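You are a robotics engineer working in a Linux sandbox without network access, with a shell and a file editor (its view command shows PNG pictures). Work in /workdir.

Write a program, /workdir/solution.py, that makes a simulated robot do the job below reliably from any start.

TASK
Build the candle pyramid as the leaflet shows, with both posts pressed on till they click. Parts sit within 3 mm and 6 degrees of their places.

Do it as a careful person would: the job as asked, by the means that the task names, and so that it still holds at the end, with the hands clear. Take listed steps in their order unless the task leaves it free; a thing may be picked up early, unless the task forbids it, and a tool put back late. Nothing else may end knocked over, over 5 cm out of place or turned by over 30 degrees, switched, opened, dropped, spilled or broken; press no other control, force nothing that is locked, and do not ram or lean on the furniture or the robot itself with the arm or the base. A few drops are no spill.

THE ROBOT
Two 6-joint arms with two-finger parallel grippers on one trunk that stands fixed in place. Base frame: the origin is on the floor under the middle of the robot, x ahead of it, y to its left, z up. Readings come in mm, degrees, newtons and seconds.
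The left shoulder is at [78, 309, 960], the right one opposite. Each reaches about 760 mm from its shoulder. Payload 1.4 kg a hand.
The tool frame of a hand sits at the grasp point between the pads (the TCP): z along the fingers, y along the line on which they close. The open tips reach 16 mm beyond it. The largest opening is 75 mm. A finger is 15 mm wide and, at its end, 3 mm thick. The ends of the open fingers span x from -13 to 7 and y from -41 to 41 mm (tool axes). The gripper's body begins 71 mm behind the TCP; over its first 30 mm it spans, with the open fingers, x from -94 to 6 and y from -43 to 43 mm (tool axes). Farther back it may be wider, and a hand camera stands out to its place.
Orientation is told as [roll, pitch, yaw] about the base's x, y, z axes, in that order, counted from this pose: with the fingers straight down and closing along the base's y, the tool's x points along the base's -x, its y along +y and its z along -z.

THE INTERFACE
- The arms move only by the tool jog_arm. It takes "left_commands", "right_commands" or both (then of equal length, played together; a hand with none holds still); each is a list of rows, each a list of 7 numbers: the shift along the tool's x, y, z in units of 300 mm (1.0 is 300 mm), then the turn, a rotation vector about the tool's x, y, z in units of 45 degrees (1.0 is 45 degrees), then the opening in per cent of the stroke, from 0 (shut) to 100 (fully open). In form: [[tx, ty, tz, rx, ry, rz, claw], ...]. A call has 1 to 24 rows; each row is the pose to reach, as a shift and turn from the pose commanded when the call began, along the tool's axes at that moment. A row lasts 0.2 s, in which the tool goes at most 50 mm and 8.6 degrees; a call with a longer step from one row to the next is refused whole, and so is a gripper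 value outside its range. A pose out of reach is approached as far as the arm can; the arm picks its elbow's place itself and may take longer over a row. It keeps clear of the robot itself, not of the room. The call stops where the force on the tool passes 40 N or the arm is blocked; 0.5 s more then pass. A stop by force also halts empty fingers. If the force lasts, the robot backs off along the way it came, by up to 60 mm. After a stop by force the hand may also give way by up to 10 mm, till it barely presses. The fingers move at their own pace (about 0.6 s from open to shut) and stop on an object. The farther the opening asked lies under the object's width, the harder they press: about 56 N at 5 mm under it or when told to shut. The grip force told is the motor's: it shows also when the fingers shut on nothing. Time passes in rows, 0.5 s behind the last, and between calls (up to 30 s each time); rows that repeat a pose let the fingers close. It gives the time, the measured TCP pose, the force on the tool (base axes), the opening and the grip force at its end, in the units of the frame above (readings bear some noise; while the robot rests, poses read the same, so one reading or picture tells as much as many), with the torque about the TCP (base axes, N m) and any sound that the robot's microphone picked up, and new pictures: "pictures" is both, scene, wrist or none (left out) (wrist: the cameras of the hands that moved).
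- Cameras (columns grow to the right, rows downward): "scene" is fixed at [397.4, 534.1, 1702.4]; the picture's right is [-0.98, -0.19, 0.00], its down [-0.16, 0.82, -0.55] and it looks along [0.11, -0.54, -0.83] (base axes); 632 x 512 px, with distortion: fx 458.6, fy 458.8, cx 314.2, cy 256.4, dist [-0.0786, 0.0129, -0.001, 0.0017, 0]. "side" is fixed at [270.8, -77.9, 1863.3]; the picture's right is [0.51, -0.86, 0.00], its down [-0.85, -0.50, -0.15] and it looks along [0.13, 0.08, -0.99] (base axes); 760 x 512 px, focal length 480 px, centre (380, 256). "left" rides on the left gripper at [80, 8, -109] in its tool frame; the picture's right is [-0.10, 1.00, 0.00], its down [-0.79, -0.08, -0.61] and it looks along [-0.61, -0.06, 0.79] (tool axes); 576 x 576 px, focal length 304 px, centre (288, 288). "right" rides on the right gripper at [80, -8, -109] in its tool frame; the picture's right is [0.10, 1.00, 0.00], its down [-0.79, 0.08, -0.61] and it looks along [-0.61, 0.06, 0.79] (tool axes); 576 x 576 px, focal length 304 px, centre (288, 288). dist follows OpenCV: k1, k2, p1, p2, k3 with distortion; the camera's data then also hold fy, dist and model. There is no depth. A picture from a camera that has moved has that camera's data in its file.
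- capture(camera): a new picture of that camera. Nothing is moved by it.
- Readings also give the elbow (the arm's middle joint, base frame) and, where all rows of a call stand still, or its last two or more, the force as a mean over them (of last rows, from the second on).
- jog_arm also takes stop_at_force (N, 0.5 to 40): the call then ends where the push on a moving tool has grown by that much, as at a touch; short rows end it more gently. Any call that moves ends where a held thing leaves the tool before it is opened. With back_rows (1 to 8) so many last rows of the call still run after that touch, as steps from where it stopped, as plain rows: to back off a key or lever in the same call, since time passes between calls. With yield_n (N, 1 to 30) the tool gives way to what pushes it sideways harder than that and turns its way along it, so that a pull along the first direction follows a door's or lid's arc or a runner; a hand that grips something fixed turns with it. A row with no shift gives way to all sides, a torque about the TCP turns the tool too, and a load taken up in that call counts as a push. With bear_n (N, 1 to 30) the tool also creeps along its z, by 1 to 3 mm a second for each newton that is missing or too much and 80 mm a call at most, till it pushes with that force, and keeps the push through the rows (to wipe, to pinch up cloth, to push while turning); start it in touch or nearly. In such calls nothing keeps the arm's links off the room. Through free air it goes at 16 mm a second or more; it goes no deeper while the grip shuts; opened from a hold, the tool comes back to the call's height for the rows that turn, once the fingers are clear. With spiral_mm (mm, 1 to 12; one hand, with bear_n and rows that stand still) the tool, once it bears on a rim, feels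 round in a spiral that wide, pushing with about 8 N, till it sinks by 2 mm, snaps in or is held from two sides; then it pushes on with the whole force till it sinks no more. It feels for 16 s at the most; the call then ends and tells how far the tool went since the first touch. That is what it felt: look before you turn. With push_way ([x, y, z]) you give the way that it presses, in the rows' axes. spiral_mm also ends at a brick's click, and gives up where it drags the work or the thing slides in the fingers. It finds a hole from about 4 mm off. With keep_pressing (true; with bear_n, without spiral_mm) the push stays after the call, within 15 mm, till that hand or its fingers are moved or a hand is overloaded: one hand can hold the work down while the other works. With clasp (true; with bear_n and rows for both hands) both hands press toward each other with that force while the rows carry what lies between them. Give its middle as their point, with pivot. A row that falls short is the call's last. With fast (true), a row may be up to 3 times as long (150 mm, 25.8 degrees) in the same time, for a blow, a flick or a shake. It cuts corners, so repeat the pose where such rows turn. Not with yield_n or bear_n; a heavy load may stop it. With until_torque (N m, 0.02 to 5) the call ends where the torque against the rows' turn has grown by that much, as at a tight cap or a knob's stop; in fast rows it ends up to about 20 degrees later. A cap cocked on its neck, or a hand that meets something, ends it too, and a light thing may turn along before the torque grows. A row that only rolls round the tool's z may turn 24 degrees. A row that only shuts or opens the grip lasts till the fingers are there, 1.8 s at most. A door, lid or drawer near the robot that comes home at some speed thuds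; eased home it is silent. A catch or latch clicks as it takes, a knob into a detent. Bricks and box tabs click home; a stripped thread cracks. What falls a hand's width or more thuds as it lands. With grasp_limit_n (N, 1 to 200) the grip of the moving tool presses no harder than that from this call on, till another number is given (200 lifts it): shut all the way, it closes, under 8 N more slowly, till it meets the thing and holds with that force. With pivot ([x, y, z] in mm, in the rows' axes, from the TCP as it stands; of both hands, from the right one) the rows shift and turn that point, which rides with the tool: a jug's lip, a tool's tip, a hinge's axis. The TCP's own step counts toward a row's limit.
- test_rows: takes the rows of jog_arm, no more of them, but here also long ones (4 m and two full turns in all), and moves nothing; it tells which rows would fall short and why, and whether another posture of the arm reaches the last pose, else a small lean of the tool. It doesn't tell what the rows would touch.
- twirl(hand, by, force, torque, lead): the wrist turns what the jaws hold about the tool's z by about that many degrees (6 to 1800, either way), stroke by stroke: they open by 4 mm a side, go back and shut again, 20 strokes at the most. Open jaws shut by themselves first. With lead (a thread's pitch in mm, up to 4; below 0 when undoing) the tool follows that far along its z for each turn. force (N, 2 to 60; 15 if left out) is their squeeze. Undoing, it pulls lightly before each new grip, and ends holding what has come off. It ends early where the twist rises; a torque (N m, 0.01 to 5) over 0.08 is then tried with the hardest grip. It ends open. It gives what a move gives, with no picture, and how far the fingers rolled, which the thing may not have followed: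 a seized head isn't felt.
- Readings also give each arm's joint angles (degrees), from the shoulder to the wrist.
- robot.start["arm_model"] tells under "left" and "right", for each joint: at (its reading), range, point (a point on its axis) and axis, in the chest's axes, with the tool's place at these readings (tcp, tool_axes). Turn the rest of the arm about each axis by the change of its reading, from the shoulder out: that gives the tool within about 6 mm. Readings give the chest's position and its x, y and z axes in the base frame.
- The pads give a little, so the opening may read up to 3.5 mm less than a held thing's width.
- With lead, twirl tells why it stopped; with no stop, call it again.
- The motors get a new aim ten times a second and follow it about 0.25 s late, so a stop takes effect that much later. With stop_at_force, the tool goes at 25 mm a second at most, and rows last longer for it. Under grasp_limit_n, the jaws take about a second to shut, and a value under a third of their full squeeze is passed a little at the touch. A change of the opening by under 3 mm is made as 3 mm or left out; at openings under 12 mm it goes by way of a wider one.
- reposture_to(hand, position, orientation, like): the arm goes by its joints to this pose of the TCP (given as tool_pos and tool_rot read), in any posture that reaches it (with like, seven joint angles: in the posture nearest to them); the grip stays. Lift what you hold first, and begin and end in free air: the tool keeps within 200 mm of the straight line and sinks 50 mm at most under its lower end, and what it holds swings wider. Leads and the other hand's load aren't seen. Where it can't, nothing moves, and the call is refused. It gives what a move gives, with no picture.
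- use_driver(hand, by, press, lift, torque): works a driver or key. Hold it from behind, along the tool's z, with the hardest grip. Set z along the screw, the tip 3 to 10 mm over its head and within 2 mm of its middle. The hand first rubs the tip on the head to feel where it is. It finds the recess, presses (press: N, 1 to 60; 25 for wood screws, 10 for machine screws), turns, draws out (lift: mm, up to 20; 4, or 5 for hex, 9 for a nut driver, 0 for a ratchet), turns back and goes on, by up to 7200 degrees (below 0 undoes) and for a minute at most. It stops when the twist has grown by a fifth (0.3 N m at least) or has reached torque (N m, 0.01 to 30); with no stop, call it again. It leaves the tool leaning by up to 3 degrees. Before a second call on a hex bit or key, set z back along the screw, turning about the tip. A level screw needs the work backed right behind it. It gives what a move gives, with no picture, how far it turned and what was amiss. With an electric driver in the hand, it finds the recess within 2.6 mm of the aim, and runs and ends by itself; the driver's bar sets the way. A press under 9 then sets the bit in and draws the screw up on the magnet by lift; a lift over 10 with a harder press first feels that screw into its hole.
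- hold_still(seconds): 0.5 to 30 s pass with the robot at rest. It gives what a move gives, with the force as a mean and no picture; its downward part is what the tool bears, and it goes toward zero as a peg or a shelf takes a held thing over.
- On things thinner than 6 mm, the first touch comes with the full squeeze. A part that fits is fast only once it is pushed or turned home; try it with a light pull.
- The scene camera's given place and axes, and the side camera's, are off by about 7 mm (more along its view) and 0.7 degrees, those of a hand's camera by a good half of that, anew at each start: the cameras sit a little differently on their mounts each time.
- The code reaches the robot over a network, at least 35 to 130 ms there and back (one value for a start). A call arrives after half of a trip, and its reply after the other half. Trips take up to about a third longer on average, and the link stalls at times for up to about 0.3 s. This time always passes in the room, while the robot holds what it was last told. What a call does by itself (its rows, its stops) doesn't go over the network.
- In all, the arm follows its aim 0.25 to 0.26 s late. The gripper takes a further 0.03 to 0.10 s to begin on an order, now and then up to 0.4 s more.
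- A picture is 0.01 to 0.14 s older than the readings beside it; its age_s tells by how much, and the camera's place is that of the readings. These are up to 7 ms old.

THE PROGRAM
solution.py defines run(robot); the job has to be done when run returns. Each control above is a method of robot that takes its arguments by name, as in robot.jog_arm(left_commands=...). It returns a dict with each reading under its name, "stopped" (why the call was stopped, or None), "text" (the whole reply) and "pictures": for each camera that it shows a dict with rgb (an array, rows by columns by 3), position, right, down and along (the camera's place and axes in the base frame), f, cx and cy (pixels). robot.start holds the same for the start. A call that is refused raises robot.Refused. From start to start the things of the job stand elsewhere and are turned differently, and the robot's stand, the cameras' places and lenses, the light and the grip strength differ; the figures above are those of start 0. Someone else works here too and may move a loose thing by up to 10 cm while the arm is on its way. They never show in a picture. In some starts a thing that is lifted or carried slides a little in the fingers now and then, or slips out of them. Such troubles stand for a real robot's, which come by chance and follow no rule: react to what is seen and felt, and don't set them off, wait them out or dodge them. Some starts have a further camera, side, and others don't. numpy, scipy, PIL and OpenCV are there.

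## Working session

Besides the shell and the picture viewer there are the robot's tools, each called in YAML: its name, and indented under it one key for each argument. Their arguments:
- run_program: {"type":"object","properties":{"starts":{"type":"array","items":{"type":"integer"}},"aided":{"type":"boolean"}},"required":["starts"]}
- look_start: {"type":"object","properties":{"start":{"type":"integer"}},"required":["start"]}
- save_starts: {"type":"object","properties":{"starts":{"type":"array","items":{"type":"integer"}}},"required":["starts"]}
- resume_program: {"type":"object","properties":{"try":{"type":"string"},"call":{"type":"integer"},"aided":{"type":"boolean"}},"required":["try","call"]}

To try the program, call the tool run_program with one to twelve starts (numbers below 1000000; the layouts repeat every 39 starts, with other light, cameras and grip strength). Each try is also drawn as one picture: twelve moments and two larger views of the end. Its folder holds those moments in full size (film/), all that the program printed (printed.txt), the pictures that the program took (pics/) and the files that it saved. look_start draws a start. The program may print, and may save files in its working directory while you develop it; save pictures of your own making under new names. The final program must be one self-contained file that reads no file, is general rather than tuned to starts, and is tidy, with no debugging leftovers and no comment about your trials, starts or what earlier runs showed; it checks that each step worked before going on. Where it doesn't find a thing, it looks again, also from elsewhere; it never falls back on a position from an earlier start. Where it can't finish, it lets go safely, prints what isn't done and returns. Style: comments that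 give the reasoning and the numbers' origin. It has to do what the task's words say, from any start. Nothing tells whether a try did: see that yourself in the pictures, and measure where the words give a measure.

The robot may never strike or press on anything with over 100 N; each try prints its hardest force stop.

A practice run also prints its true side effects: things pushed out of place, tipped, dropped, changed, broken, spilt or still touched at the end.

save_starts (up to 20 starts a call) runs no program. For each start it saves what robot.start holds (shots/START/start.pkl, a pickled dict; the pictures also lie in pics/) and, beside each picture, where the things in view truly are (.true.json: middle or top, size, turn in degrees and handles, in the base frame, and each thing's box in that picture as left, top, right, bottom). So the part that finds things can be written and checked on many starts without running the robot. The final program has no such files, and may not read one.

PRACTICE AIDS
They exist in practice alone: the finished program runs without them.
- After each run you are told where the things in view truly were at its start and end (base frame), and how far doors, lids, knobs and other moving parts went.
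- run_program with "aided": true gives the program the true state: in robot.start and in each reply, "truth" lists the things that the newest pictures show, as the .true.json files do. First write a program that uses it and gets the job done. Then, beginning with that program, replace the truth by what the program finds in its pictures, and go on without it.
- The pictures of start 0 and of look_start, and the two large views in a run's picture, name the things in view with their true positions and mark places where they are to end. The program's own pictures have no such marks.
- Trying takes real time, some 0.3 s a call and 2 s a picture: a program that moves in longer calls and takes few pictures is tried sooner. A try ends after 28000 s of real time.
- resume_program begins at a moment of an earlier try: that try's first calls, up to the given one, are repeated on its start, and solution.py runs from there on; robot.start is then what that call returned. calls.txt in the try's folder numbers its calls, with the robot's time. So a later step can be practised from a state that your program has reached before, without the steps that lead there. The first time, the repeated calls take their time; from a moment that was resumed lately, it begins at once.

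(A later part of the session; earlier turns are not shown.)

View /workdir/v/a.png

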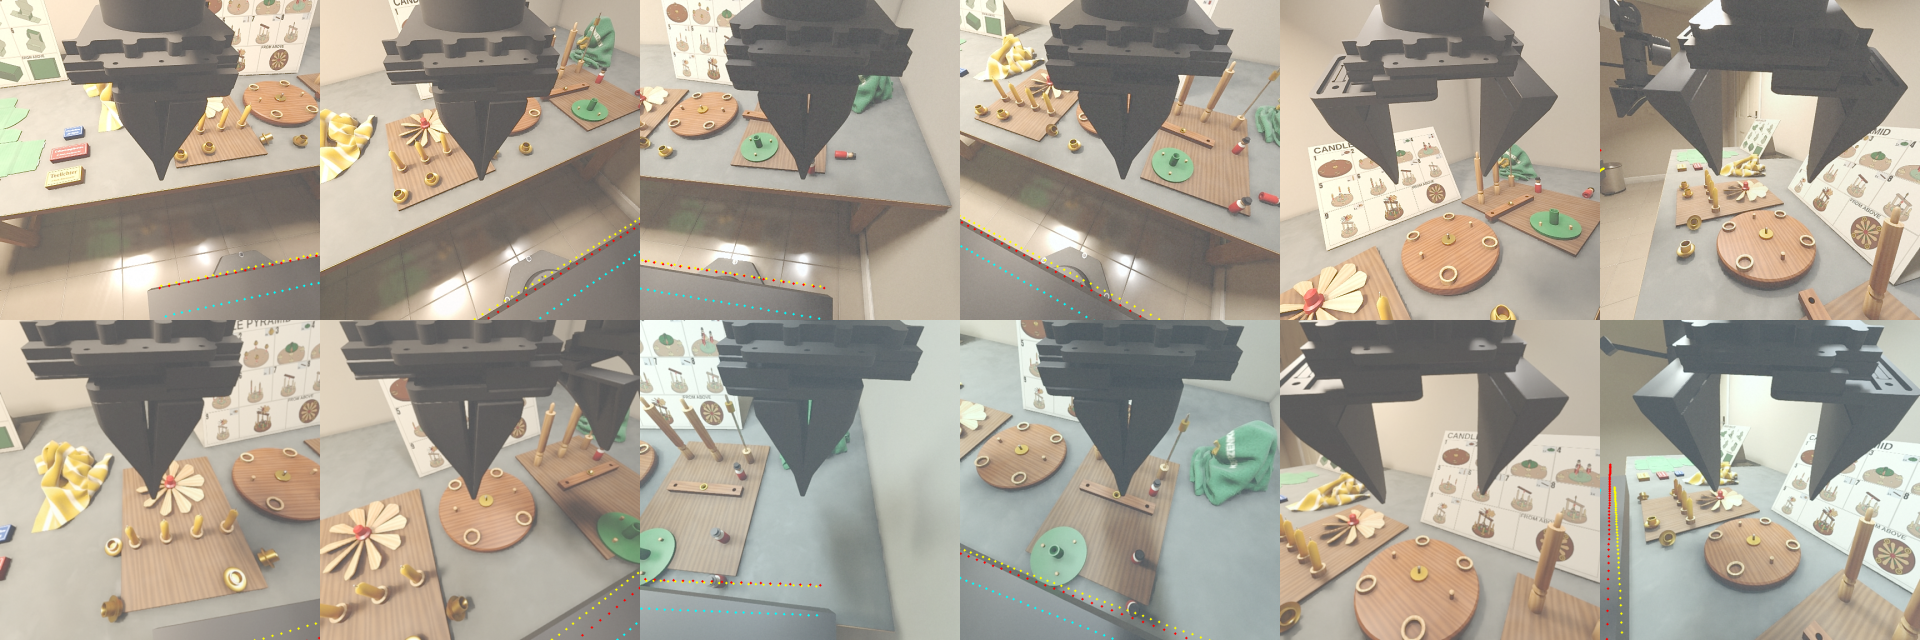

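```bash
cd /workdir; ls; ls src dev exp; cat src/10_poses.py src/20_arm.py
```

```text
dev
exp
pics
runs
shots
solution.py
src
start0
v
dev:
a1.py
a2.py
a3.py
a4.py
a5.py
a6.py
b1.py
b10.py
b11.py
b2.py
b3.py
b4.pkl
b4.py
b5.py
b6.py
b7.py
b8.py
b9.py
build.py
cal6.pkl
cal6x.pkl
cal_39.pkl
cal_40.pkl
cal_41.pkl
cal_49.pkl
cal_52.pkl
cal_55.pkl
cal_57.pkl
cal_61.pkl
cal_64.pkl
cal_75.pkl
cal_76.pkl
data.py
dims.py
ds.py
fitdev.py
lay.py
lib0.py
lib1.py
rec.py
sol.py
t1.py
t2.py
t3.py
t4.py
t5.py
t6.py
util.py

exp:
e1.py
e2.py
e3.py
e4.py

src:
10_poses.py
20_arm.py
30_shapes.py
40_vision.py
50_finding.py
from copy import copy

import cv2
import numpy as np
from scipy.optimize import least_squares, nnls
from scipy.spatial.transform import Rotation

# --------------------------------------------------------------------------------------------
# Poses are 4 x 4 matrices in mm; angles are in degrees. Most helpers also take stacks of them.
# --------------------------------------------------------------------------------------------

norm, inv = np.linalg.norm, np.linalg.inv


def shift(x=0.0, y=0.0, z=0.0):
    place = np.stack(np.broadcast_arrays(x, y, z), -1)
    pose = np.tile(np.eye(4), place.shape[:-1] + (1, 1))
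    pose[..., :3, 3] = place
    return pose


def turn(axis, degrees):
    i, j = {"x": (1, 2), "y": (2, 0), "z": (0, 1)}[axis]
    angle = np.radians(degrees)
    pose = np.tile(np.eye(4), np.shape(angle) + (1, 1))
    pose[..., i, i] = pose[..., j, j] = np.cos(angle)
    pose[..., j, i], pose[..., i, j] = np.sin(angle), -np.sin(angle)
    return pose


def carry(pose, points):
    """Points given in the frame of a pose, in the frame that the pose is given in."""
    return np.asarray(points) @ np.swapaxes(pose[..., :3, :3], -1, -2) + (
        pose[..., None, :3, 3] if pose.ndim > 2 else pose[:3, 3])


def nudged(pose, step, centre):
    """The pose after a shift (step[:3]) and a turn (rotation vector step[3:]) about a centre."""
    move = shift(*(centre + step[:3]))
    move[:3, :3] = Rotation.from_rotvec(step[3:], degrees=True).as_matrix()
    return move @ shift(*-centre) @ pose


def gap(start, end, centre):
    """The step that nudged() needs to get from one pose to another."""
    move = end @ inv(start)
    return np.r_[carry(move, centre) - centre,
                 Rotation.from_matrix(move[:3, :3]).as_rotvec(degrees=True)]


def bearing(vector):
    return np.degrees(np.arctan2(vector[..., 1], vector[..., 0]))


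def lean(pose):
    """Angle between a pose's z axis and the vertical."""
    return np.degrees(np.arccos(np.clip(pose[..., 2, 2], -1, 1)))


FINGERS_DOWN = turn("y", 180)


def hand_pose(place, yaw, tilt):
    """A tool pose whose fingers close level and point ahead of straight down by tilt."""
    return shift(*place) @ turn("z", yaw) @ turn("y", -np.asarray(tilt)) @ FINGERS_DOWN


# --------------------------------------------------------------------------------------------
# The arms
# --------------------------------------------------------------------------------------------

# Link lengths and joint ranges are those of robot.start["arm_model"]; the ranges are cut by the
# few degrees that an aim has to lie ahead of a joint, and so that the elbow never locks straight.
WRIST_TO_TOOL = turn("y", 90) @ shift(44, 0, 166.3)
UPPER_ARM, FOREARM = 264.0, np.hypot(245, 60)
LOWEST = np.array([-140, -80, 30, -84, 7, -113])
HIGHEST = np.array([165, 110, 168, 84, 173, 113])
# Per joint, in degrees: how far the aim must lead before friction lets the link go, and how far
# the motor, whose angle is what is read, runs ahead of the link in the gears' play.
FRICTION = np.array([0.55, 1.1, 1.2, 1.1, 0.85, 0.75])
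PLAY = np.array([0.25, 0.08, 0.04, 0.06, 0.06, 0.08])
SAG = np.array([0.7, 0.35, 0.45])  # degrees that the lifting joints give with the arm stretched out
STROKE = 75.0


class Hitch(Exception):
    """A step did not work as planned; the caller may look again and try anew."""


def links(sign, q):
    """Poses of the elbow, the wrist and the tool; sign is 1 for the left arm, -1 for the right."""
    q = np.moveaxis(np.asarray(q, float), -1, 0)
    elbow = (shift(60, 300 * sign, 960) @ turn("z", -sign * q[0]) @ shift(20) @ turn("y", q[1])
             @ shift(z=UPPER_ARM) @ turn("y", q[2] - 90))
    wrist = elbow @ shift(245, 0, 60) @ turn("y", q[3])
    tool = wrist @ shift(74) @ turn("z", sign * (q[4] - 90)) @ turn("x", -sign * q[5])
    return elbow, wrist, tool @ WRIST_TO_TOOL


def angles(sign, tool):
    """The inverse of links(). A pose that is too far away yields a straight elbow."""
    flange = tool @ inv(WRIST_TO_TOOL)
    centre = flange[..., :3, 3] - [60, 300 * sign, 960]
    swing = bearing(centre)
    flange = turn("z", -swing) @ flange
    pitch = np.arctan2(-flange[..., 2, 0], flange[..., 0, 0])
    sweep = np.degrees(np.arcsin(np.clip(flange[..., 1, 0], -1, 1)))
    rest = turn("z", -sweep) @ turn("y", -np.degrees(pitch)) @ flange
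    roll = np.degrees(np.arctan2(rest[..., 2, 1], rest[..., 1, 1]))
    out = np.hypot(centre[..., 0], centre[..., 1]) - 20 - 74 * np.cos(pitch)
    up = centre[..., 2] + 74 * np.sin(pitch)
    bend = np.arccos(np.clip(
        (out ** 2 + up ** 2 - UPPER_ARM ** 2 - FOREARM ** 2) / (2 * UPPER_ARM * FOREARM), -1, 1))
    shoulder = np.degrees(np.arctan2(out, up) - np.arctan2(FOREARM * np.sin(bend),
                                                           UPPER_ARM + FOREARM * np.cos(bend)))
    elbow = np.degrees(bend + np.arctan2(60, 245))
    return np.stack([-sign * swing, shoulder, elbow, np.degrees(pitch) - shoulder - elbow + 90,
                     90 + sign * sweep, -sign * roll], -1)


def joint_errors(flaws, q):
    """How far the links truly stand from their readings: six zero errors, and a sag of the three
    lifting joints that grows with the reach of the weight they carry."""
    upper, fore, hand = np.moveaxis(np.radians(np.cumsum(q[..., 1:4], -1) - [0, 90, 90]), -1, 0)
    hand = np.cos(hand) * (74 + 70 * np.sin(np.radians(q[..., 4])))
    fore = 1.25 * (245 * np.cos(fore) + 60 * np.sin(fore)) + hand
    upper = 1.6 * UPPER_ARM * np.sin(upper) + fore
    errors = flaws[:6] + np.zeros_like(q)
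    errors[..., 1:4] += flaws[6:9] * np.stack([upper / 800, fore / 400, hand / 150], -1)
    return errors


class Arm:
    """One arm. Poses are true ones, as far as the calibration knows; q holds the links' angles as
    the robot counts them, and aim the angles that the motors were last told."""

    def __init__(self, robot, side):
        self.robot, self.side = robot, side
        self.sign = 1 if side == "left" else -1
        self.flaws, self.trunk, self.grey = np.r_[np.zeros(6), SAG], np.eye(4), np.zeros(2)
        self.way = np.ones(6)
        self.claw, self.load = 100.0, None
        self.note(robot.start, lost=True)
        self.mount = inv(links(self.sign, self.aim)[2]) @ camera_pose(robot.start["pictures"][side])

    def note(self, reply, lost=False):
        """Takes in the readings. After a stop the robot's aim is lost; it lies near the pose."""
        roll, pitch, yaw = reply[self.side + "_tool_rot"]
        motors = angles(self.sign, shift(*reply[self.side + "_tool_pos"]) @ turn("z", yaw)
                        @ turn("y", pitch) @ turn("x", roll) @ FINGERS_DOWN)
        if lost:
            self.aim = motors
        self.q = motors - PLAY * np.tanh((self.aim - motors) / 0.4)
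        self.tool = self.links(self.q)[2]
        self.width = reply[self.side + "_width"]
        self.force = np.array(reply.get(self.side + "_mean force", reply[self.side + "_force"]))
        self.text = reply["text"]

    def links(self, q):
        return [self.trunk @ link for link in links(self.sign, q + joint_errors(self.flaws, q))]

    def angles(self, tool):
        """Angles that put the tool at a pose, and whether the joints allow them."""
        true = angles(self.sign, inv(self.trunk) @ tool)
        q = true - joint_errors(self.flaws, true - joint_errors(self.flaws, true))
        return q, ((q > LOWEST) & (q < HIGHEST)).all(-1) & (true[..., 2] > 20)

    def send(self, aims, **options):
        """Plays joint aims as rows, each counted from the aim at the start of its call."""
        for first in range(0, len(aims), 24):
            batch = np.array(aims[first:first + 24])
            steps = inv(links(self.sign, self.aim)[2]) @ links(self.sign, batch)[2]
            turns = Rotation.from_matrix(steps[:, :3, :3]).as_rotvec(degrees=True)
            rows = np.c_[steps[:, :3, 3] / 300, turns / 45, np.full(len(batch), self.claw)]
            reply = self.robot.jog_arm(**{self.side + "_commands": rows.tolist()}, **options)
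            self.aim = batch[-1]
            trouble = reply["stopped"] or ("out of reach" in reply["text"] and "out of reach")
            self.note(reply, lost=bool(trouble))
            if trouble:
                raise Hitch(f"the {self.side} arm stopped: {trouble}")

    def rows_between(self, start, end, pace):
        """Even steps of at most pace mm; a degree counts as 5.5 mm, as in a row's limits."""
        count = 1
        while True:
            path = np.linspace(start, end, count + 1)
            tools = links(self.sign, path)[2]
            steps = inv(tools[:-1]) @ tools[1:]
            longest = max(norm(steps[:, :3, 3], axis=1).max(), 5.5 * np.degrees(
                Rotation.from_matrix(steps[:, :3, :3]).magnitude()).max())
            if longest <= pace:
                return list(path[1:])
            count = max(count + 1, int(count * longest / pace))

    def follow(self, path, pace=40, rest=0):
        """Moves the links through a list of angles, good to a few mm. Each joint's aim runs ahead
        by most of its friction; a slow move first waits for the joints that have to turn back."""
        aims, last, lead = [self.aim], self.q, self.aim - self.q
        for q in path:
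            way = np.sign(q - last) * (abs(q - last) > 0.1)
            needed = 0.8 * way * FRICTION
            lead, before = np.where(way * (needed - lead) > 0, needed, lead), lead
            if pace < 20 and len(aims) == 1 and abs(lead - before).max() > 0.6:
                aims += self.rows_between(self.aim, last + lead, 40)
                aims.append(aims[-1])
            aims += self.rows_between(aims[-1], q + lead, pace)
            last = q
        self.send(aims[1:] + aims[-1:] * rest)

    def line(self, goal, start=None):
        """Angles along the straight way to a pose, about 15 mm apart, and if all are in reach."""
        start = self.tool if start is None else start
        step = gap(start, goal, start[:3, 3])
        count = 1 + int(max(norm(step[:3]) / 15, norm(step[3:]) / 6))
        q, allowed = self.angles(np.array([nudged(start, step * part, start[:3, 3])
                                           for part in np.arange(1, count + 1) / count]))
        return q, allowed.all()

    def slide(self, goal, pace=8):
        path, allowed = self.line(goal)
        if not allowed:
            raise Hitch(f"the {self.side} arm cannot reach along a line")
        self.follow(path, pace)

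    def rates(self, q, point):
        """Shift of a point (tool frame) and turn of the tool per degree of each joint."""
        tools = self.links(q + np.eye(7, 6, -1) / 100)[2]
        return np.transpose([gap(tools[0], t, carry(tools[0], point)) * 100 for t in tools[1:]])

    def arrive(self, goal, point=(0, 0, 0), path=(), pace=40):
        """Ends a path at a pose with every joint pulled taut in one direction.

        A joint that turns back has to cross its friction band, whose width is known only to some
        mm at the tool, while one that goes on follows within half a mm. The directions are those of
        a motion that leaves the point (tool frame) in place; so some mix of joints going on can
        move the point any way, at the price of a slight turn of the tool."""
        q, allowed = self.angles(goal)
        if not allowed:
            raise Hitch(f"the {self.side} arm cannot reach its goal")
        moves = self.rates(q, point)[:3]
        wishes = np.array([(a, 1, -1.5, 2, b, c) for a in (-0.6, 0.6) for b in (-1.5, 1.5)
                           for c in (-1, 1)])
        idle = wishes - wishes @ np.linalg.pinv(moves) @ moves
        idle = idle[np.argmax((idle / wishes).min(1))]
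        self.way = np.sign(idle)
        idle = self.way * np.maximum(abs(idle) * 0.6, 0.5 * FRICTION)
        self.follow([*path[:-1], q - 2.2 * idle], pace, rest=2)
        self.follow([q - 0.8 * idle], rest=2)

    def settle(self, goal, point=(0, 0, 0), within=1.0, tries=6):
        """After arrive(): brings a point (tool frame) to its place at a goal pose by advancing
        joints. Returns whether it got within so many mm, sideways."""
        weights = np.array([1, 1, 0.7, 0.5, 0.5, 0.5])
        for left in range(tries, -1, -1):
            error = gap(self.tool, goal, carry(self.tool, point))
            if norm(error[:2]) < within and abs(error[2]) < 1.5 * within:
                return True
            if left:
                rates = weights[:, None] * self.rates(self.q, point) * self.way
                advance = nnls(np.r_[rates, 0.3 * np.eye(6)], np.r_[weights * error, np.zeros(6)])[0]
                self.send(self.rows_between(self.aim, self.aim + self.way * advance, 5))
        return False

    def set_width(self, width):
        self.claw = float(np.clip(width / STROKE * 100, 0, 100))
        self.send([self.aim])

    def squeeze(self, newtons):
        self.claw = 0.0
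        self.send([self.aim] * 2, grasp_limit_n=newtons)


def camera_pose(picture):
    """The camera's pose: x to the picture's right, y down it, z along the view."""
    pose = shift(*picture["position"])
    pose[:3, :3] = Rotation.from_matrix(
        np.transpose([picture["right"], picture["down"], picture["along"]])).as_matrix()
    return pose
```

```bash
cd /workdir; cat src/30_shapes.py src/40_vision.py
```

```text
# --------------------------------------------------------------------------------------------
# The things' shapes. Sizes are in mm, measured by fitting these outlines to calibrated pictures.
# --------------------------------------------------------------------------------------------

TABLE, TRAY = 740.0, 749.0


def lathe(*profile, at=(0, 0), rims=(), drawn=True):
    """A turned piece: (radius, height) from the bottom up. Rims are further circles that show,
    such as a bore's mouth. A piece that is not drawn only hides things and is kept clear of."""
    return np.array(profile, float), np.array([*at, 0.0]), rims, drawn


class Kind:
    """A shape, with its z axis up and its origin under it, prepared for drawing its outline.

    marks are heights on the axis around which, out to about patch, the thing shows a colour.
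    rests are the leans at which it may lie, each with the origin's height over the ground."""

    def __init__(self, name, pieces, colour=None, marks=(), patch=6, rests=((0, 0),), block=None,
                 period=0):
        self.name, self.colour, self.marks, self.patch, self.rests = name, colour, marks, patch, rests
        self.period = period  # degrees after which the shape repeats about z; 0 if it is round
        cones, flanks, creases = [], [], []
        for profile, at, rims, drawn in pieces:
            for (r0, z0), (r1, z1) in zip(profile, profile[1:]):
                if z1 > z0:
                    slope = (r1 - r0) / (z1 - z0)
                    cones.append((*at[:2], z0, z1, r0, slope))
                    count = drawn * int((z1 - z0) ** 0.75 * 0.8 + 0.3)
                    flanks += [(*at[:2], z0 + rise, r0 + slope * rise, slope)
                               for rise in (np.arange(count) + 0.5) * (z1 - z0) / max(count, 1)]
            sides = np.diff(np.r_[[[0, profile[0, 1]]], profile, [[0, profile[-1, 1]]]], axis=0)
            normals = sides[:, ::-1] * [1, -1] / norm(sides, axis=1)[:, None]
            if drawn:
                creases += [self.circle(at, *corner, *normals[i:i + 2])
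                            for i, corner in enumerate(profile)]
            creases += [self.circle(at, *rim, (0, 1), (0, -1)) for rim in rims]
        if block:
            creases += self.block_edges(np.array(block, float))
        self.cones, self.flanks = np.array(cones), np.reshape(flanks, (-1, 5))
        self.creases = np.concatenate(creases) if creases else np.zeros((0, 4, 3))
        self.height = self.cones[:, 3].max()
        self.radii = self.cones[:, 4] + np.maximum(
            self.cones[:, 5] * (self.cones[:, 3] - self.cones[:, 2]), 0)
        self.radius = (norm(self.cones[:, :2], axis=1) + self.radii).max()

    @staticmethod
    def circle(at, radius, height, below, above):
        """Points of a circle, each with its tangent and the normals of the faces that meet there."""
        angle = np.linspace(0, 2 * np.pi, int(10 * np.sqrt(radius)), endpoint=False)
        out, up = np.c_[np.cos(angle), np.sin(angle), 0 * angle], np.array([0, 0, 1.0])
        return np.stack([at + radius * out + height * up, np.cross(up, out),
                         below[0] * out + below[1] * up, above[0] * out + above[1] * up], 1)

    @staticmethod
    def block_edges(size):
        edges, axes = [], np.eye(3)
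        for i, j, k in ((0, 1, 2), (1, 2, 0), (2, 0, 1)):
            for a, b in ((1, 1), (1, -1), (-1, 1), (-1, -1)):
                middle = (a * axes[j] + b * axes[k] + axes[2]) * size / 2
                edges.append([(middle + axes[i] * size * part, axes[i] * a * b, a * axes[j], b * axes[k])
                              for part in np.linspace(-0.45, 0.45, int(size[i] ** 0.65))])
        return edges

    def outline(self, eye):
        """Points and tangents of the edges that face an eye: creases and the cones' contours."""
        points, tangents, first, second = np.swapaxes(self.creases, 0, 1)
        faces = ((eye - points) * first).sum(1) > 0, ((eye - points) * second).sum(1) > 0
        convex = (np.cross(first, second) * tangents).sum(1) * np.where(self.period == 180, 0, 1) <= 1e-9
        sharp = (first * second).sum(1) < 0.85
        keep = (faces[0] ^ faces[1]) & convex | faces[0] & faces[1] & sharp
        toward = eye - self.flanks[:, :3]
        radius, slope = self.flanks[:, 3:4], self.flanks[:, 4:5]
        cosine = (radius + slope * toward[:, 2:]) / norm(toward[:, :2], axis=1, keepdims=True)
        grazed = abs(cosine[:, 0]) < 1
        points, tangents = [points[keep]], [tangents[keep]]
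        for side in (-1, 1):
            angle = np.radians(bearing(toward)) + side * np.arccos(np.clip(cosine[:, 0], -1, 1))
            out = np.c_[np.cos(angle), np.sin(angle), 0 * angle]
            points.append((self.flanks[:, :3] + radius * out)[grazed])
            tangents.append((slope * out + [0, 0, 1])[grazed])
        return np.concatenate(points), np.concatenate(tangents)


RINGS = [(70, 55), (70, -55), (-70, 55), (-70, -55)]
POST_PEGS = [(0, 70), (0, -70)]
SINGER_PEGS = [(33 * np.cos(a), 33 * np.sin(a)) for a in np.radians([0, 120, 240])]

BASE = Kind("base", [
    lathe((108, 6), (108, 18.7), (105, 22)),
    lathe((15.7, 22), (15.7, 27.5), (2.9, 27.5), (2.9, 40.4), (1.3, 42)),
    *[lathe((15.55, 22), (15.55, 30), at=at, rims=[(12.3, 30)]) for at in RINGS],
    *[lathe((4, 22), (4, 34.5), (2.5, 36), at=at) for at in POST_PEGS]],
    "brass", marks=[27], patch=13, period=180)
CUP = Kind("cup", [lathe((10.3, 0), (10.3, 9), (17, 11), (17, 13), (9.6, 13), (9.6, 27.3),
                         rims=[(8, 27.3)])],
           "brass", marks=[13], patch=14, rests=[(0, 0), (54, 8.3), (115, 20.2)])
SINGER = Kind("singer", [lathe((9.5, 0), (8.8, 28.5), (5, 33.5), (6.8, 37.5), (6.4, 43.5), (8.4, 43.5),
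                               (8.4, 44.6), (5.9, 44.6), (5.9, 51.8), rims=[(8.8, 28.5)])],
              "red", marks=[6, 18], patch=9, rests=[(0, 0), (90, 9.5), (60, 8.2)])
CANDLE = Kind("candle", [lathe((7, 0), (7, 62.5), (2, 72.7)), lathe((1, 72), (1, 78), drawn=False)],
              "brass", marks=[24, 40, 56], rests=[(0, 0), (90, 7)])
TURNTABLE = Kind("turntable", [
    lathe((50, 1.5), (50, 6.6)), lathe((8.8, 6.6), (8.8, 39.6), rims=[(6.8, 39.6)]),
    *[lathe((2.7, 6.6), (2.7, 14.7), (1.7, 15.7), at=at) for at in SINGER_PEGS]],
    "green", marks=[6], patch=40, period=120)
POST = Kind("post", [lathe((9.9, 0), (9.9, 32), (7.5, 35.5), (9.9, 40.5), (7.5, 46.5), (9.9, 50.2),
                           (9.9, 150.3), (3.85, 150.3), (3.85, 167), (1.9, 170))],
            "wood", marks=[60, 90, 120, 145], rests=[(0, 0), (90, 9.9)])
BAR = Kind("bar", [
    lathe((7.3, 13.5), (7.3, 18), rims=[(5.8, 18)]),
    *[lathe((11.5, 0), (11.5, 13.5), at=(0, y), drawn=False, rims=[(4.15, 13.5)] * (abs(y) == 70))
      for y in (-76, -70, -52, -35, -17, 0, 17, 35, 52, 70, 76)]],
    "brass", marks=[17], block=(24, 172, 13.5), period=180)
SPINDLE = Kind("spindle", [lathe((2.35, 0), (2.35, 150), (6.8, 150), (6.8, 165.8), (2.2, 165.8),
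                                 (2.2, 178.5), (1.1, 180.5))],
               "brass", marks=[158], rests=[(0, 0), (88, 2.4)])
FAN = Kind("fan", [lathe((13.7, 11.5), (13.7, 17.3), (8.6, 20.2), (8.6, 35.3), (4.9, 39.6)),
                   lathe((83, 0), (83, 11), drawn=False)], "red", marks=[18, 30], patch=10)
# Candles and the spindle come standing in wooden holders, which stay on the trays.
HOLDERS = {CANDLE: Kind("holder", [lathe((12, 0), (12, 14), drawn=False)]),
           SPINDLE: Kind("holder", [lathe((10.5, 0), (10.5, 40), drawn=False)])}


class Thing:
    def __init__(self, kind, pose):
        self.kind, self.pose, self.score = kind, pose, 0.0

    def middle(self):
        return carry(self.pose, (0, 0, self.kind.height / 2))

    def extent(self):
        return np.hypot(self.kind.radius, self.kind.height / 2)

    def hides(self, points, eye):
        """Which points' sight lines cut one of the cones, shrunk so that its own edges stay."""
        way = eye - points
        way /= norm(way, axis=1, keepdims=True)
        close = norm(np.cross(self.middle() - points, way), axis=1) < self.extent()
        if close.any():
            x, y, z0, z1, r0, slope = self.kind.cones.T
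            px, py, pz = carry(inv(self.pose), points[close]).T[..., None]
            dx, dy, dz = (way[close] @ self.pose[:3, :3] + 1e-9).T[..., None]
            ends = (z0 + 0.1 - pz) / dz, (z1 - 0.1 - pz) / dz
            enter = np.maximum(np.minimum(*ends), 0.3)
            leave = np.minimum(np.maximum(*ends), norm(eye - points[close], axis=1)[:, None])
            px, py, r, dr = px - x, py - y, r0 - 0.35 + slope * (pz - z0), slope * dz
            a, b, c = dx * dx + dy * dy - dr * dr, px * dx + py * dy - r * dr, px * px + py * py - r * r
            inside = [(a * s + 2 * b) * s + c < 0
                      for s in (enter, leave, np.clip(-b / (a + 1e-12), enter, leave))]
            close[close] = (np.any(inside, 0) & (leave > enter)).any(1)
        return close

    def distance(self, points):
        """From points to the thing, its cones taken as cylinders; negative inside."""
        x, y, z0, z1 = self.kind.cones.T[:4]
        px, py, pz = carry(inv(self.pose), points).T[..., None]
        out, beyond = np.hypot(px - x, py - y) - self.kind.radii, np.maximum(z0 - pz, pz - z1)
        return (np.hypot(np.maximum(out, 0), np.maximum(beyond, 0))
                + np.minimum(np.maximum(out, beyond), 0)).min(1)


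def hand_spheres(width):
    """Groups of spheres (x, y, z, radius) that fill the hand, in the tool frame: two fingers, the
    body, the wrist and the camera on its stalk. The fingers were measured in side views."""
    finger = []
    for z in (14.5, 9, 2, -7, -18, -31, -46, -62):
        back, radius = [np.interp(z, (-62, -50, -10, 16), sizes)
                        for sizes in ((-90, -66, -30, -7), (13, 12.2, 3.7, 1.5))]
        finger += [(x, width / 2 + radius, z, radius)
                   for x in np.linspace(back + radius, 7 - radius, 4)]
    body = [(x, y, -85, 20) for x in (-77, -44, -11) for y in (-27, 0, 27)]
    wrist = [(-44, 0, z, 32) for z in (-115, -145, -175)]
    camera = [(x, 0, -122, 7) for x in (0, 15, 30, 45, 60)] + [(87, 0, -118, 24)]
    return [np.array(group) for group in (finger, np.multiply(finger, (1, -1, 1, 1)), body, wrist, camera)]


def arm_spheres(arm, q, width):
    """The hand's groups and the forearm in the base frame, for one set of angles or a stack."""
    elbow, wrist, tool = arm.links(q)
    forearm = np.array([(x, 0, min(x, 60), 42) for x in (0, 50, 100, 150, 200, 245)])
    frames = [tool] * 5 + [elbow, wrist]
    groups = hand_spheres(width) + [forearm, np.array([(35, 0, 0, 40), (74, 0, 0, 42)])]
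    return [(carry(frame, group[:, :3]), group[:, 3]) for frame, group in zip(frames, groups)]


# --------------------------------------------------------------------------------------------
# Pictures, and fitting outlines to them
# --------------------------------------------------------------------------------------------

def sample(image, pixels):
    return cv2.remap(image, pixels.astype(np.float32), None, cv2.INTER_LINEAR,
                     borderMode=cv2.BORDER_REPLICATE)


class Picture:
    """A hand camera's picture. Its pose starts as the arm's calibration has it."""

    def __init__(self, arm, raw, arms):
        self.arm, self.rgb, self.focal = arm, raw["rgb"], raw["f"]
        self.centre = np.array([raw["cx"], raw["cy"]]) - 0.5
        self.postures = {each: (each.q.copy(), each.width) for each in arms}
        # The square root evens out the contrast of edges in light and in shadow.
        self.tone = cv2.GaussianBlur(np.sqrt(self.rgb.astype(np.float32) + 4), (0, 0), 0.6)
        across, down = (cv2.Sobel(self.tone, -1, *order) / 8 for order in ((1, 0), (0, 1)))
        # Edge strength with its doubled direction, so that both polarities count alike.
        grain = cv2.GaussianBlur(np.dstack([(across ** 2 - down ** 2).sum(2),
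                                            (2 * across * down).sum(2)]), (0, 0), 0.8)
        self.grain = grain / (norm(grain, axis=2, keepdims=True) + 0.06)
        self.refresh()

    def reckoned(self):
        return self.arm.links(self.postures[self.arm][0])[2] @ self.arm.mount

    def refresh(self):
        """Takes over the latest calibration, and masks what the arms cover."""
        self.pose = self.reckoned()
        self.masked = np.zeros(self.rgb.shape[:2], np.uint8)
        around = np.array([(np.cos(a), np.sin(a), 0) for a in np.arange(8) * np.pi / 4])
        for arm, posture in self.postures.items():
            for centres, radii in arm_spheres(arm, *posture)[:4 if arm is self.arm else None]:
                corners = (centres[:, None] + (1.25 * radii + 1.2)[:, None, None]
                           * (around @ self.pose[:3, :3].T)).reshape(-1, 3)
                pixels, depths = self.project(corners)
                if (depths > 15).sum() > 2:
                    hull = cv2.convexHull(pixels[depths > 15].round().astype(np.int32))
                    cv2.fillConvexPoly(self.masked, hull, 1)

    def project(self, points):
        local = (points - self.pose[:3, 3]) @ self.pose[:3, :3]
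        return local[..., :2] / np.maximum(local[..., 2:], 1) * self.focal + self.centre, local[..., 2]

    def shows(self, points, things=()):
        pixels, depths = self.project(points)
        shown = (depths > 30) & ((pixels > 4) & (pixels < len(self.rgb) - 5)).all(1)
        shown[shown] = self.masked[tuple(pixels[shown].round().astype(int).T[::-1])] == 0
        for thing in things:
            shown[shown] = ~thing.hides(points[shown], self.pose[:3, 3])
        return shown

    def edges(self, thing, others):
        """A thing's visible edge points: places, pixels, normals in the picture, and the rates at
        which a shift in space moves them along these normals."""
        eye = self.pose[:3, 3]
        points, tangents = thing.kind.outline(carry(inv(thing.pose), eye))
        points, tangents = carry(thing.pose, points), tangents @ thing.pose[:3, :3].T
        way = (thing.middle() - eye) / norm(thing.middle() - eye)
        shown = self.shows(points, [thing] + [
            other for other in others if other is not thing
            and norm(np.cross(other.middle() - eye, way)) < other.extent() + thing.extent()])
        points, tangents = points[shown], tangents[shown]
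        pixels, depths = self.project(points)
        planes = np.cross(points - eye, tangents)
        planes /= norm(planes @ self.pose[:3, :2], axis=1, keepdims=True) + 1e-9
        return points, pixels, planes @ self.pose[:3, :2], planes * self.focal / depths[:, None]

    def search(self, pixels, normals, spread):
        """For each point the offset of the likeliest edge along its normal, and its weight."""
        offsets = np.arange(-int(5 * spread + 4), int(5 * spread + 5)) / 2
        line = pixels[:, None] + normals[:, None] * offsets[:, None]
        sideways = normals[:, None, ::-1] * [1, -1]
        tones = sum(sample(self.tone, line + side * sideways) for side in (-1, 0, 1)) / 3
        slopes = norm(tones[:, 3:] - tones[:, :-3], axis=2) / 1.5
        before, slope, after = slopes[:, :-2], slopes[:, 1:-1], slopes[:, 2:]
        peak = (slope >= before) & (slope > after)
        places = offsets[2:-3] + 0.25 + 0.25 * peak * (before - after) / np.minimum(
            before - 2 * slope + after, -1e-6)
        best = np.arange(len(pixels)), (peak * slope * np.exp(-0.5 * (places / spread) ** 2)).argmax(1)
        strength = (peak * slope)[best] ** 2
        return places[best], strength / (strength + 0.25)


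def fit(pictures, things, movers, others, spreads=(3, 2, 1.5, 1, 1)):
    """Moves things and cameras till the things' outlines lie on the pictures' edges.

    Each mover is (members, frame, sigmas): its members move as one, and sigmas say how far it may
    be off along and about the frame's axes. Sets each thing's score, the share of its visible
    outline that meets an edge, and returns how many outline points were visible."""
    prior = np.concatenate([sigmas for _, _, sigmas in movers]).astype(float) ** -2
    frames, total = [frame for _, frame, _ in movers], np.zeros(len(prior))
    for spread in spreads:
        rows, offsets, weights, owners = [], [], [], []
        for picture in pictures:
            for number, thing in enumerate(things):
                points, pixels, normals, rates = picture.edges(thing, others)
                if len(points):
                    offset, weight = picture.search(pixels, normals, spread)
                    rows.append(np.hstack([
                        ((thing in members) - (picture in members)) * np.c_[
                            rates @ frame[:3, :3],
                            np.radians(np.cross(points - frame[:3, 3], rates)) @ frame[:3, :3]]
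                        for (members, _, _), frame in zip(movers, frames)]))
                    offsets, weights, owners = [*offsets, offset], [*weights, weight], [
                        *owners, np.full(len(points), number)]
        if not rows:
            for thing in things:
                thing.score = 0.0
            return 0
        rows, offsets, weights, owners = map(np.concatenate, (rows, offsets, weights, owners))
        step = np.zeros(len(prior))
        for _ in range(5):
            trust = weights / (1 + ((offsets - rows @ step) / (0.4 * spread)) ** 2) / spread ** 2
            step = np.linalg.solve(rows.T @ (rows * trust[:, None]) + np.diag(prior),
                                   rows.T @ (trust * offsets) - prior * total)
        total += step
        for index, (members, _, _) in enumerate(movers):
            moved = frames[index] @ nudged(np.eye(4), step[6 * index:6 * index + 6], np.zeros(3))
            for member in members:
                member.pose = moved @ inv(frames[index]) @ member.pose
            frames[index] = moved
    hits = weights * (abs(offsets - rows @ step) < 0.8)
    for number, thing in enumerate(things):
        thing.score = hits[owners == number].sum() / ((owners == number).sum() + 10)
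    return len(offsets)


def snap(pictures, thing, others, steps=8):
    """Shifts a thing over the ground to where its outline best meets edges of the same direction.
    This reaches farther than fit(). Returns the mean agreement."""
    views = [(picture, *picture.edges(thing, others)[1:]) for picture in pictures]
    nearest = min(norm(picture.pose[:3, 3] - thing.middle()) for picture in pictures)
    grid = np.mgrid[-steps:steps + 1, -steps:steps + 1, :1].reshape(3, -1).T * nearest / 180
    votes, count = np.zeros(len(grid)), 10
    for picture, pixels, normals, _ in views:
        if len(pixels):
            moves = picture.project(thing.middle() + grid)[0] - picture.project(thing.middle())[0]
            doubled = np.c_[normals[:, 0] ** 2 - normals[:, 1] ** 2, 2 * normals.prod(1)]
            votes += np.maximum((sample(picture.grain, pixels + moves[:, None]) * doubled).sum(2), 0).sum(1)
            count += len(pixels)
    best = np.argmax(votes - 1e-3 * norm(grid, axis=1))
    thing.pose = shift(*grid[best]) @ thing.pose
    return votes[best] / count
```

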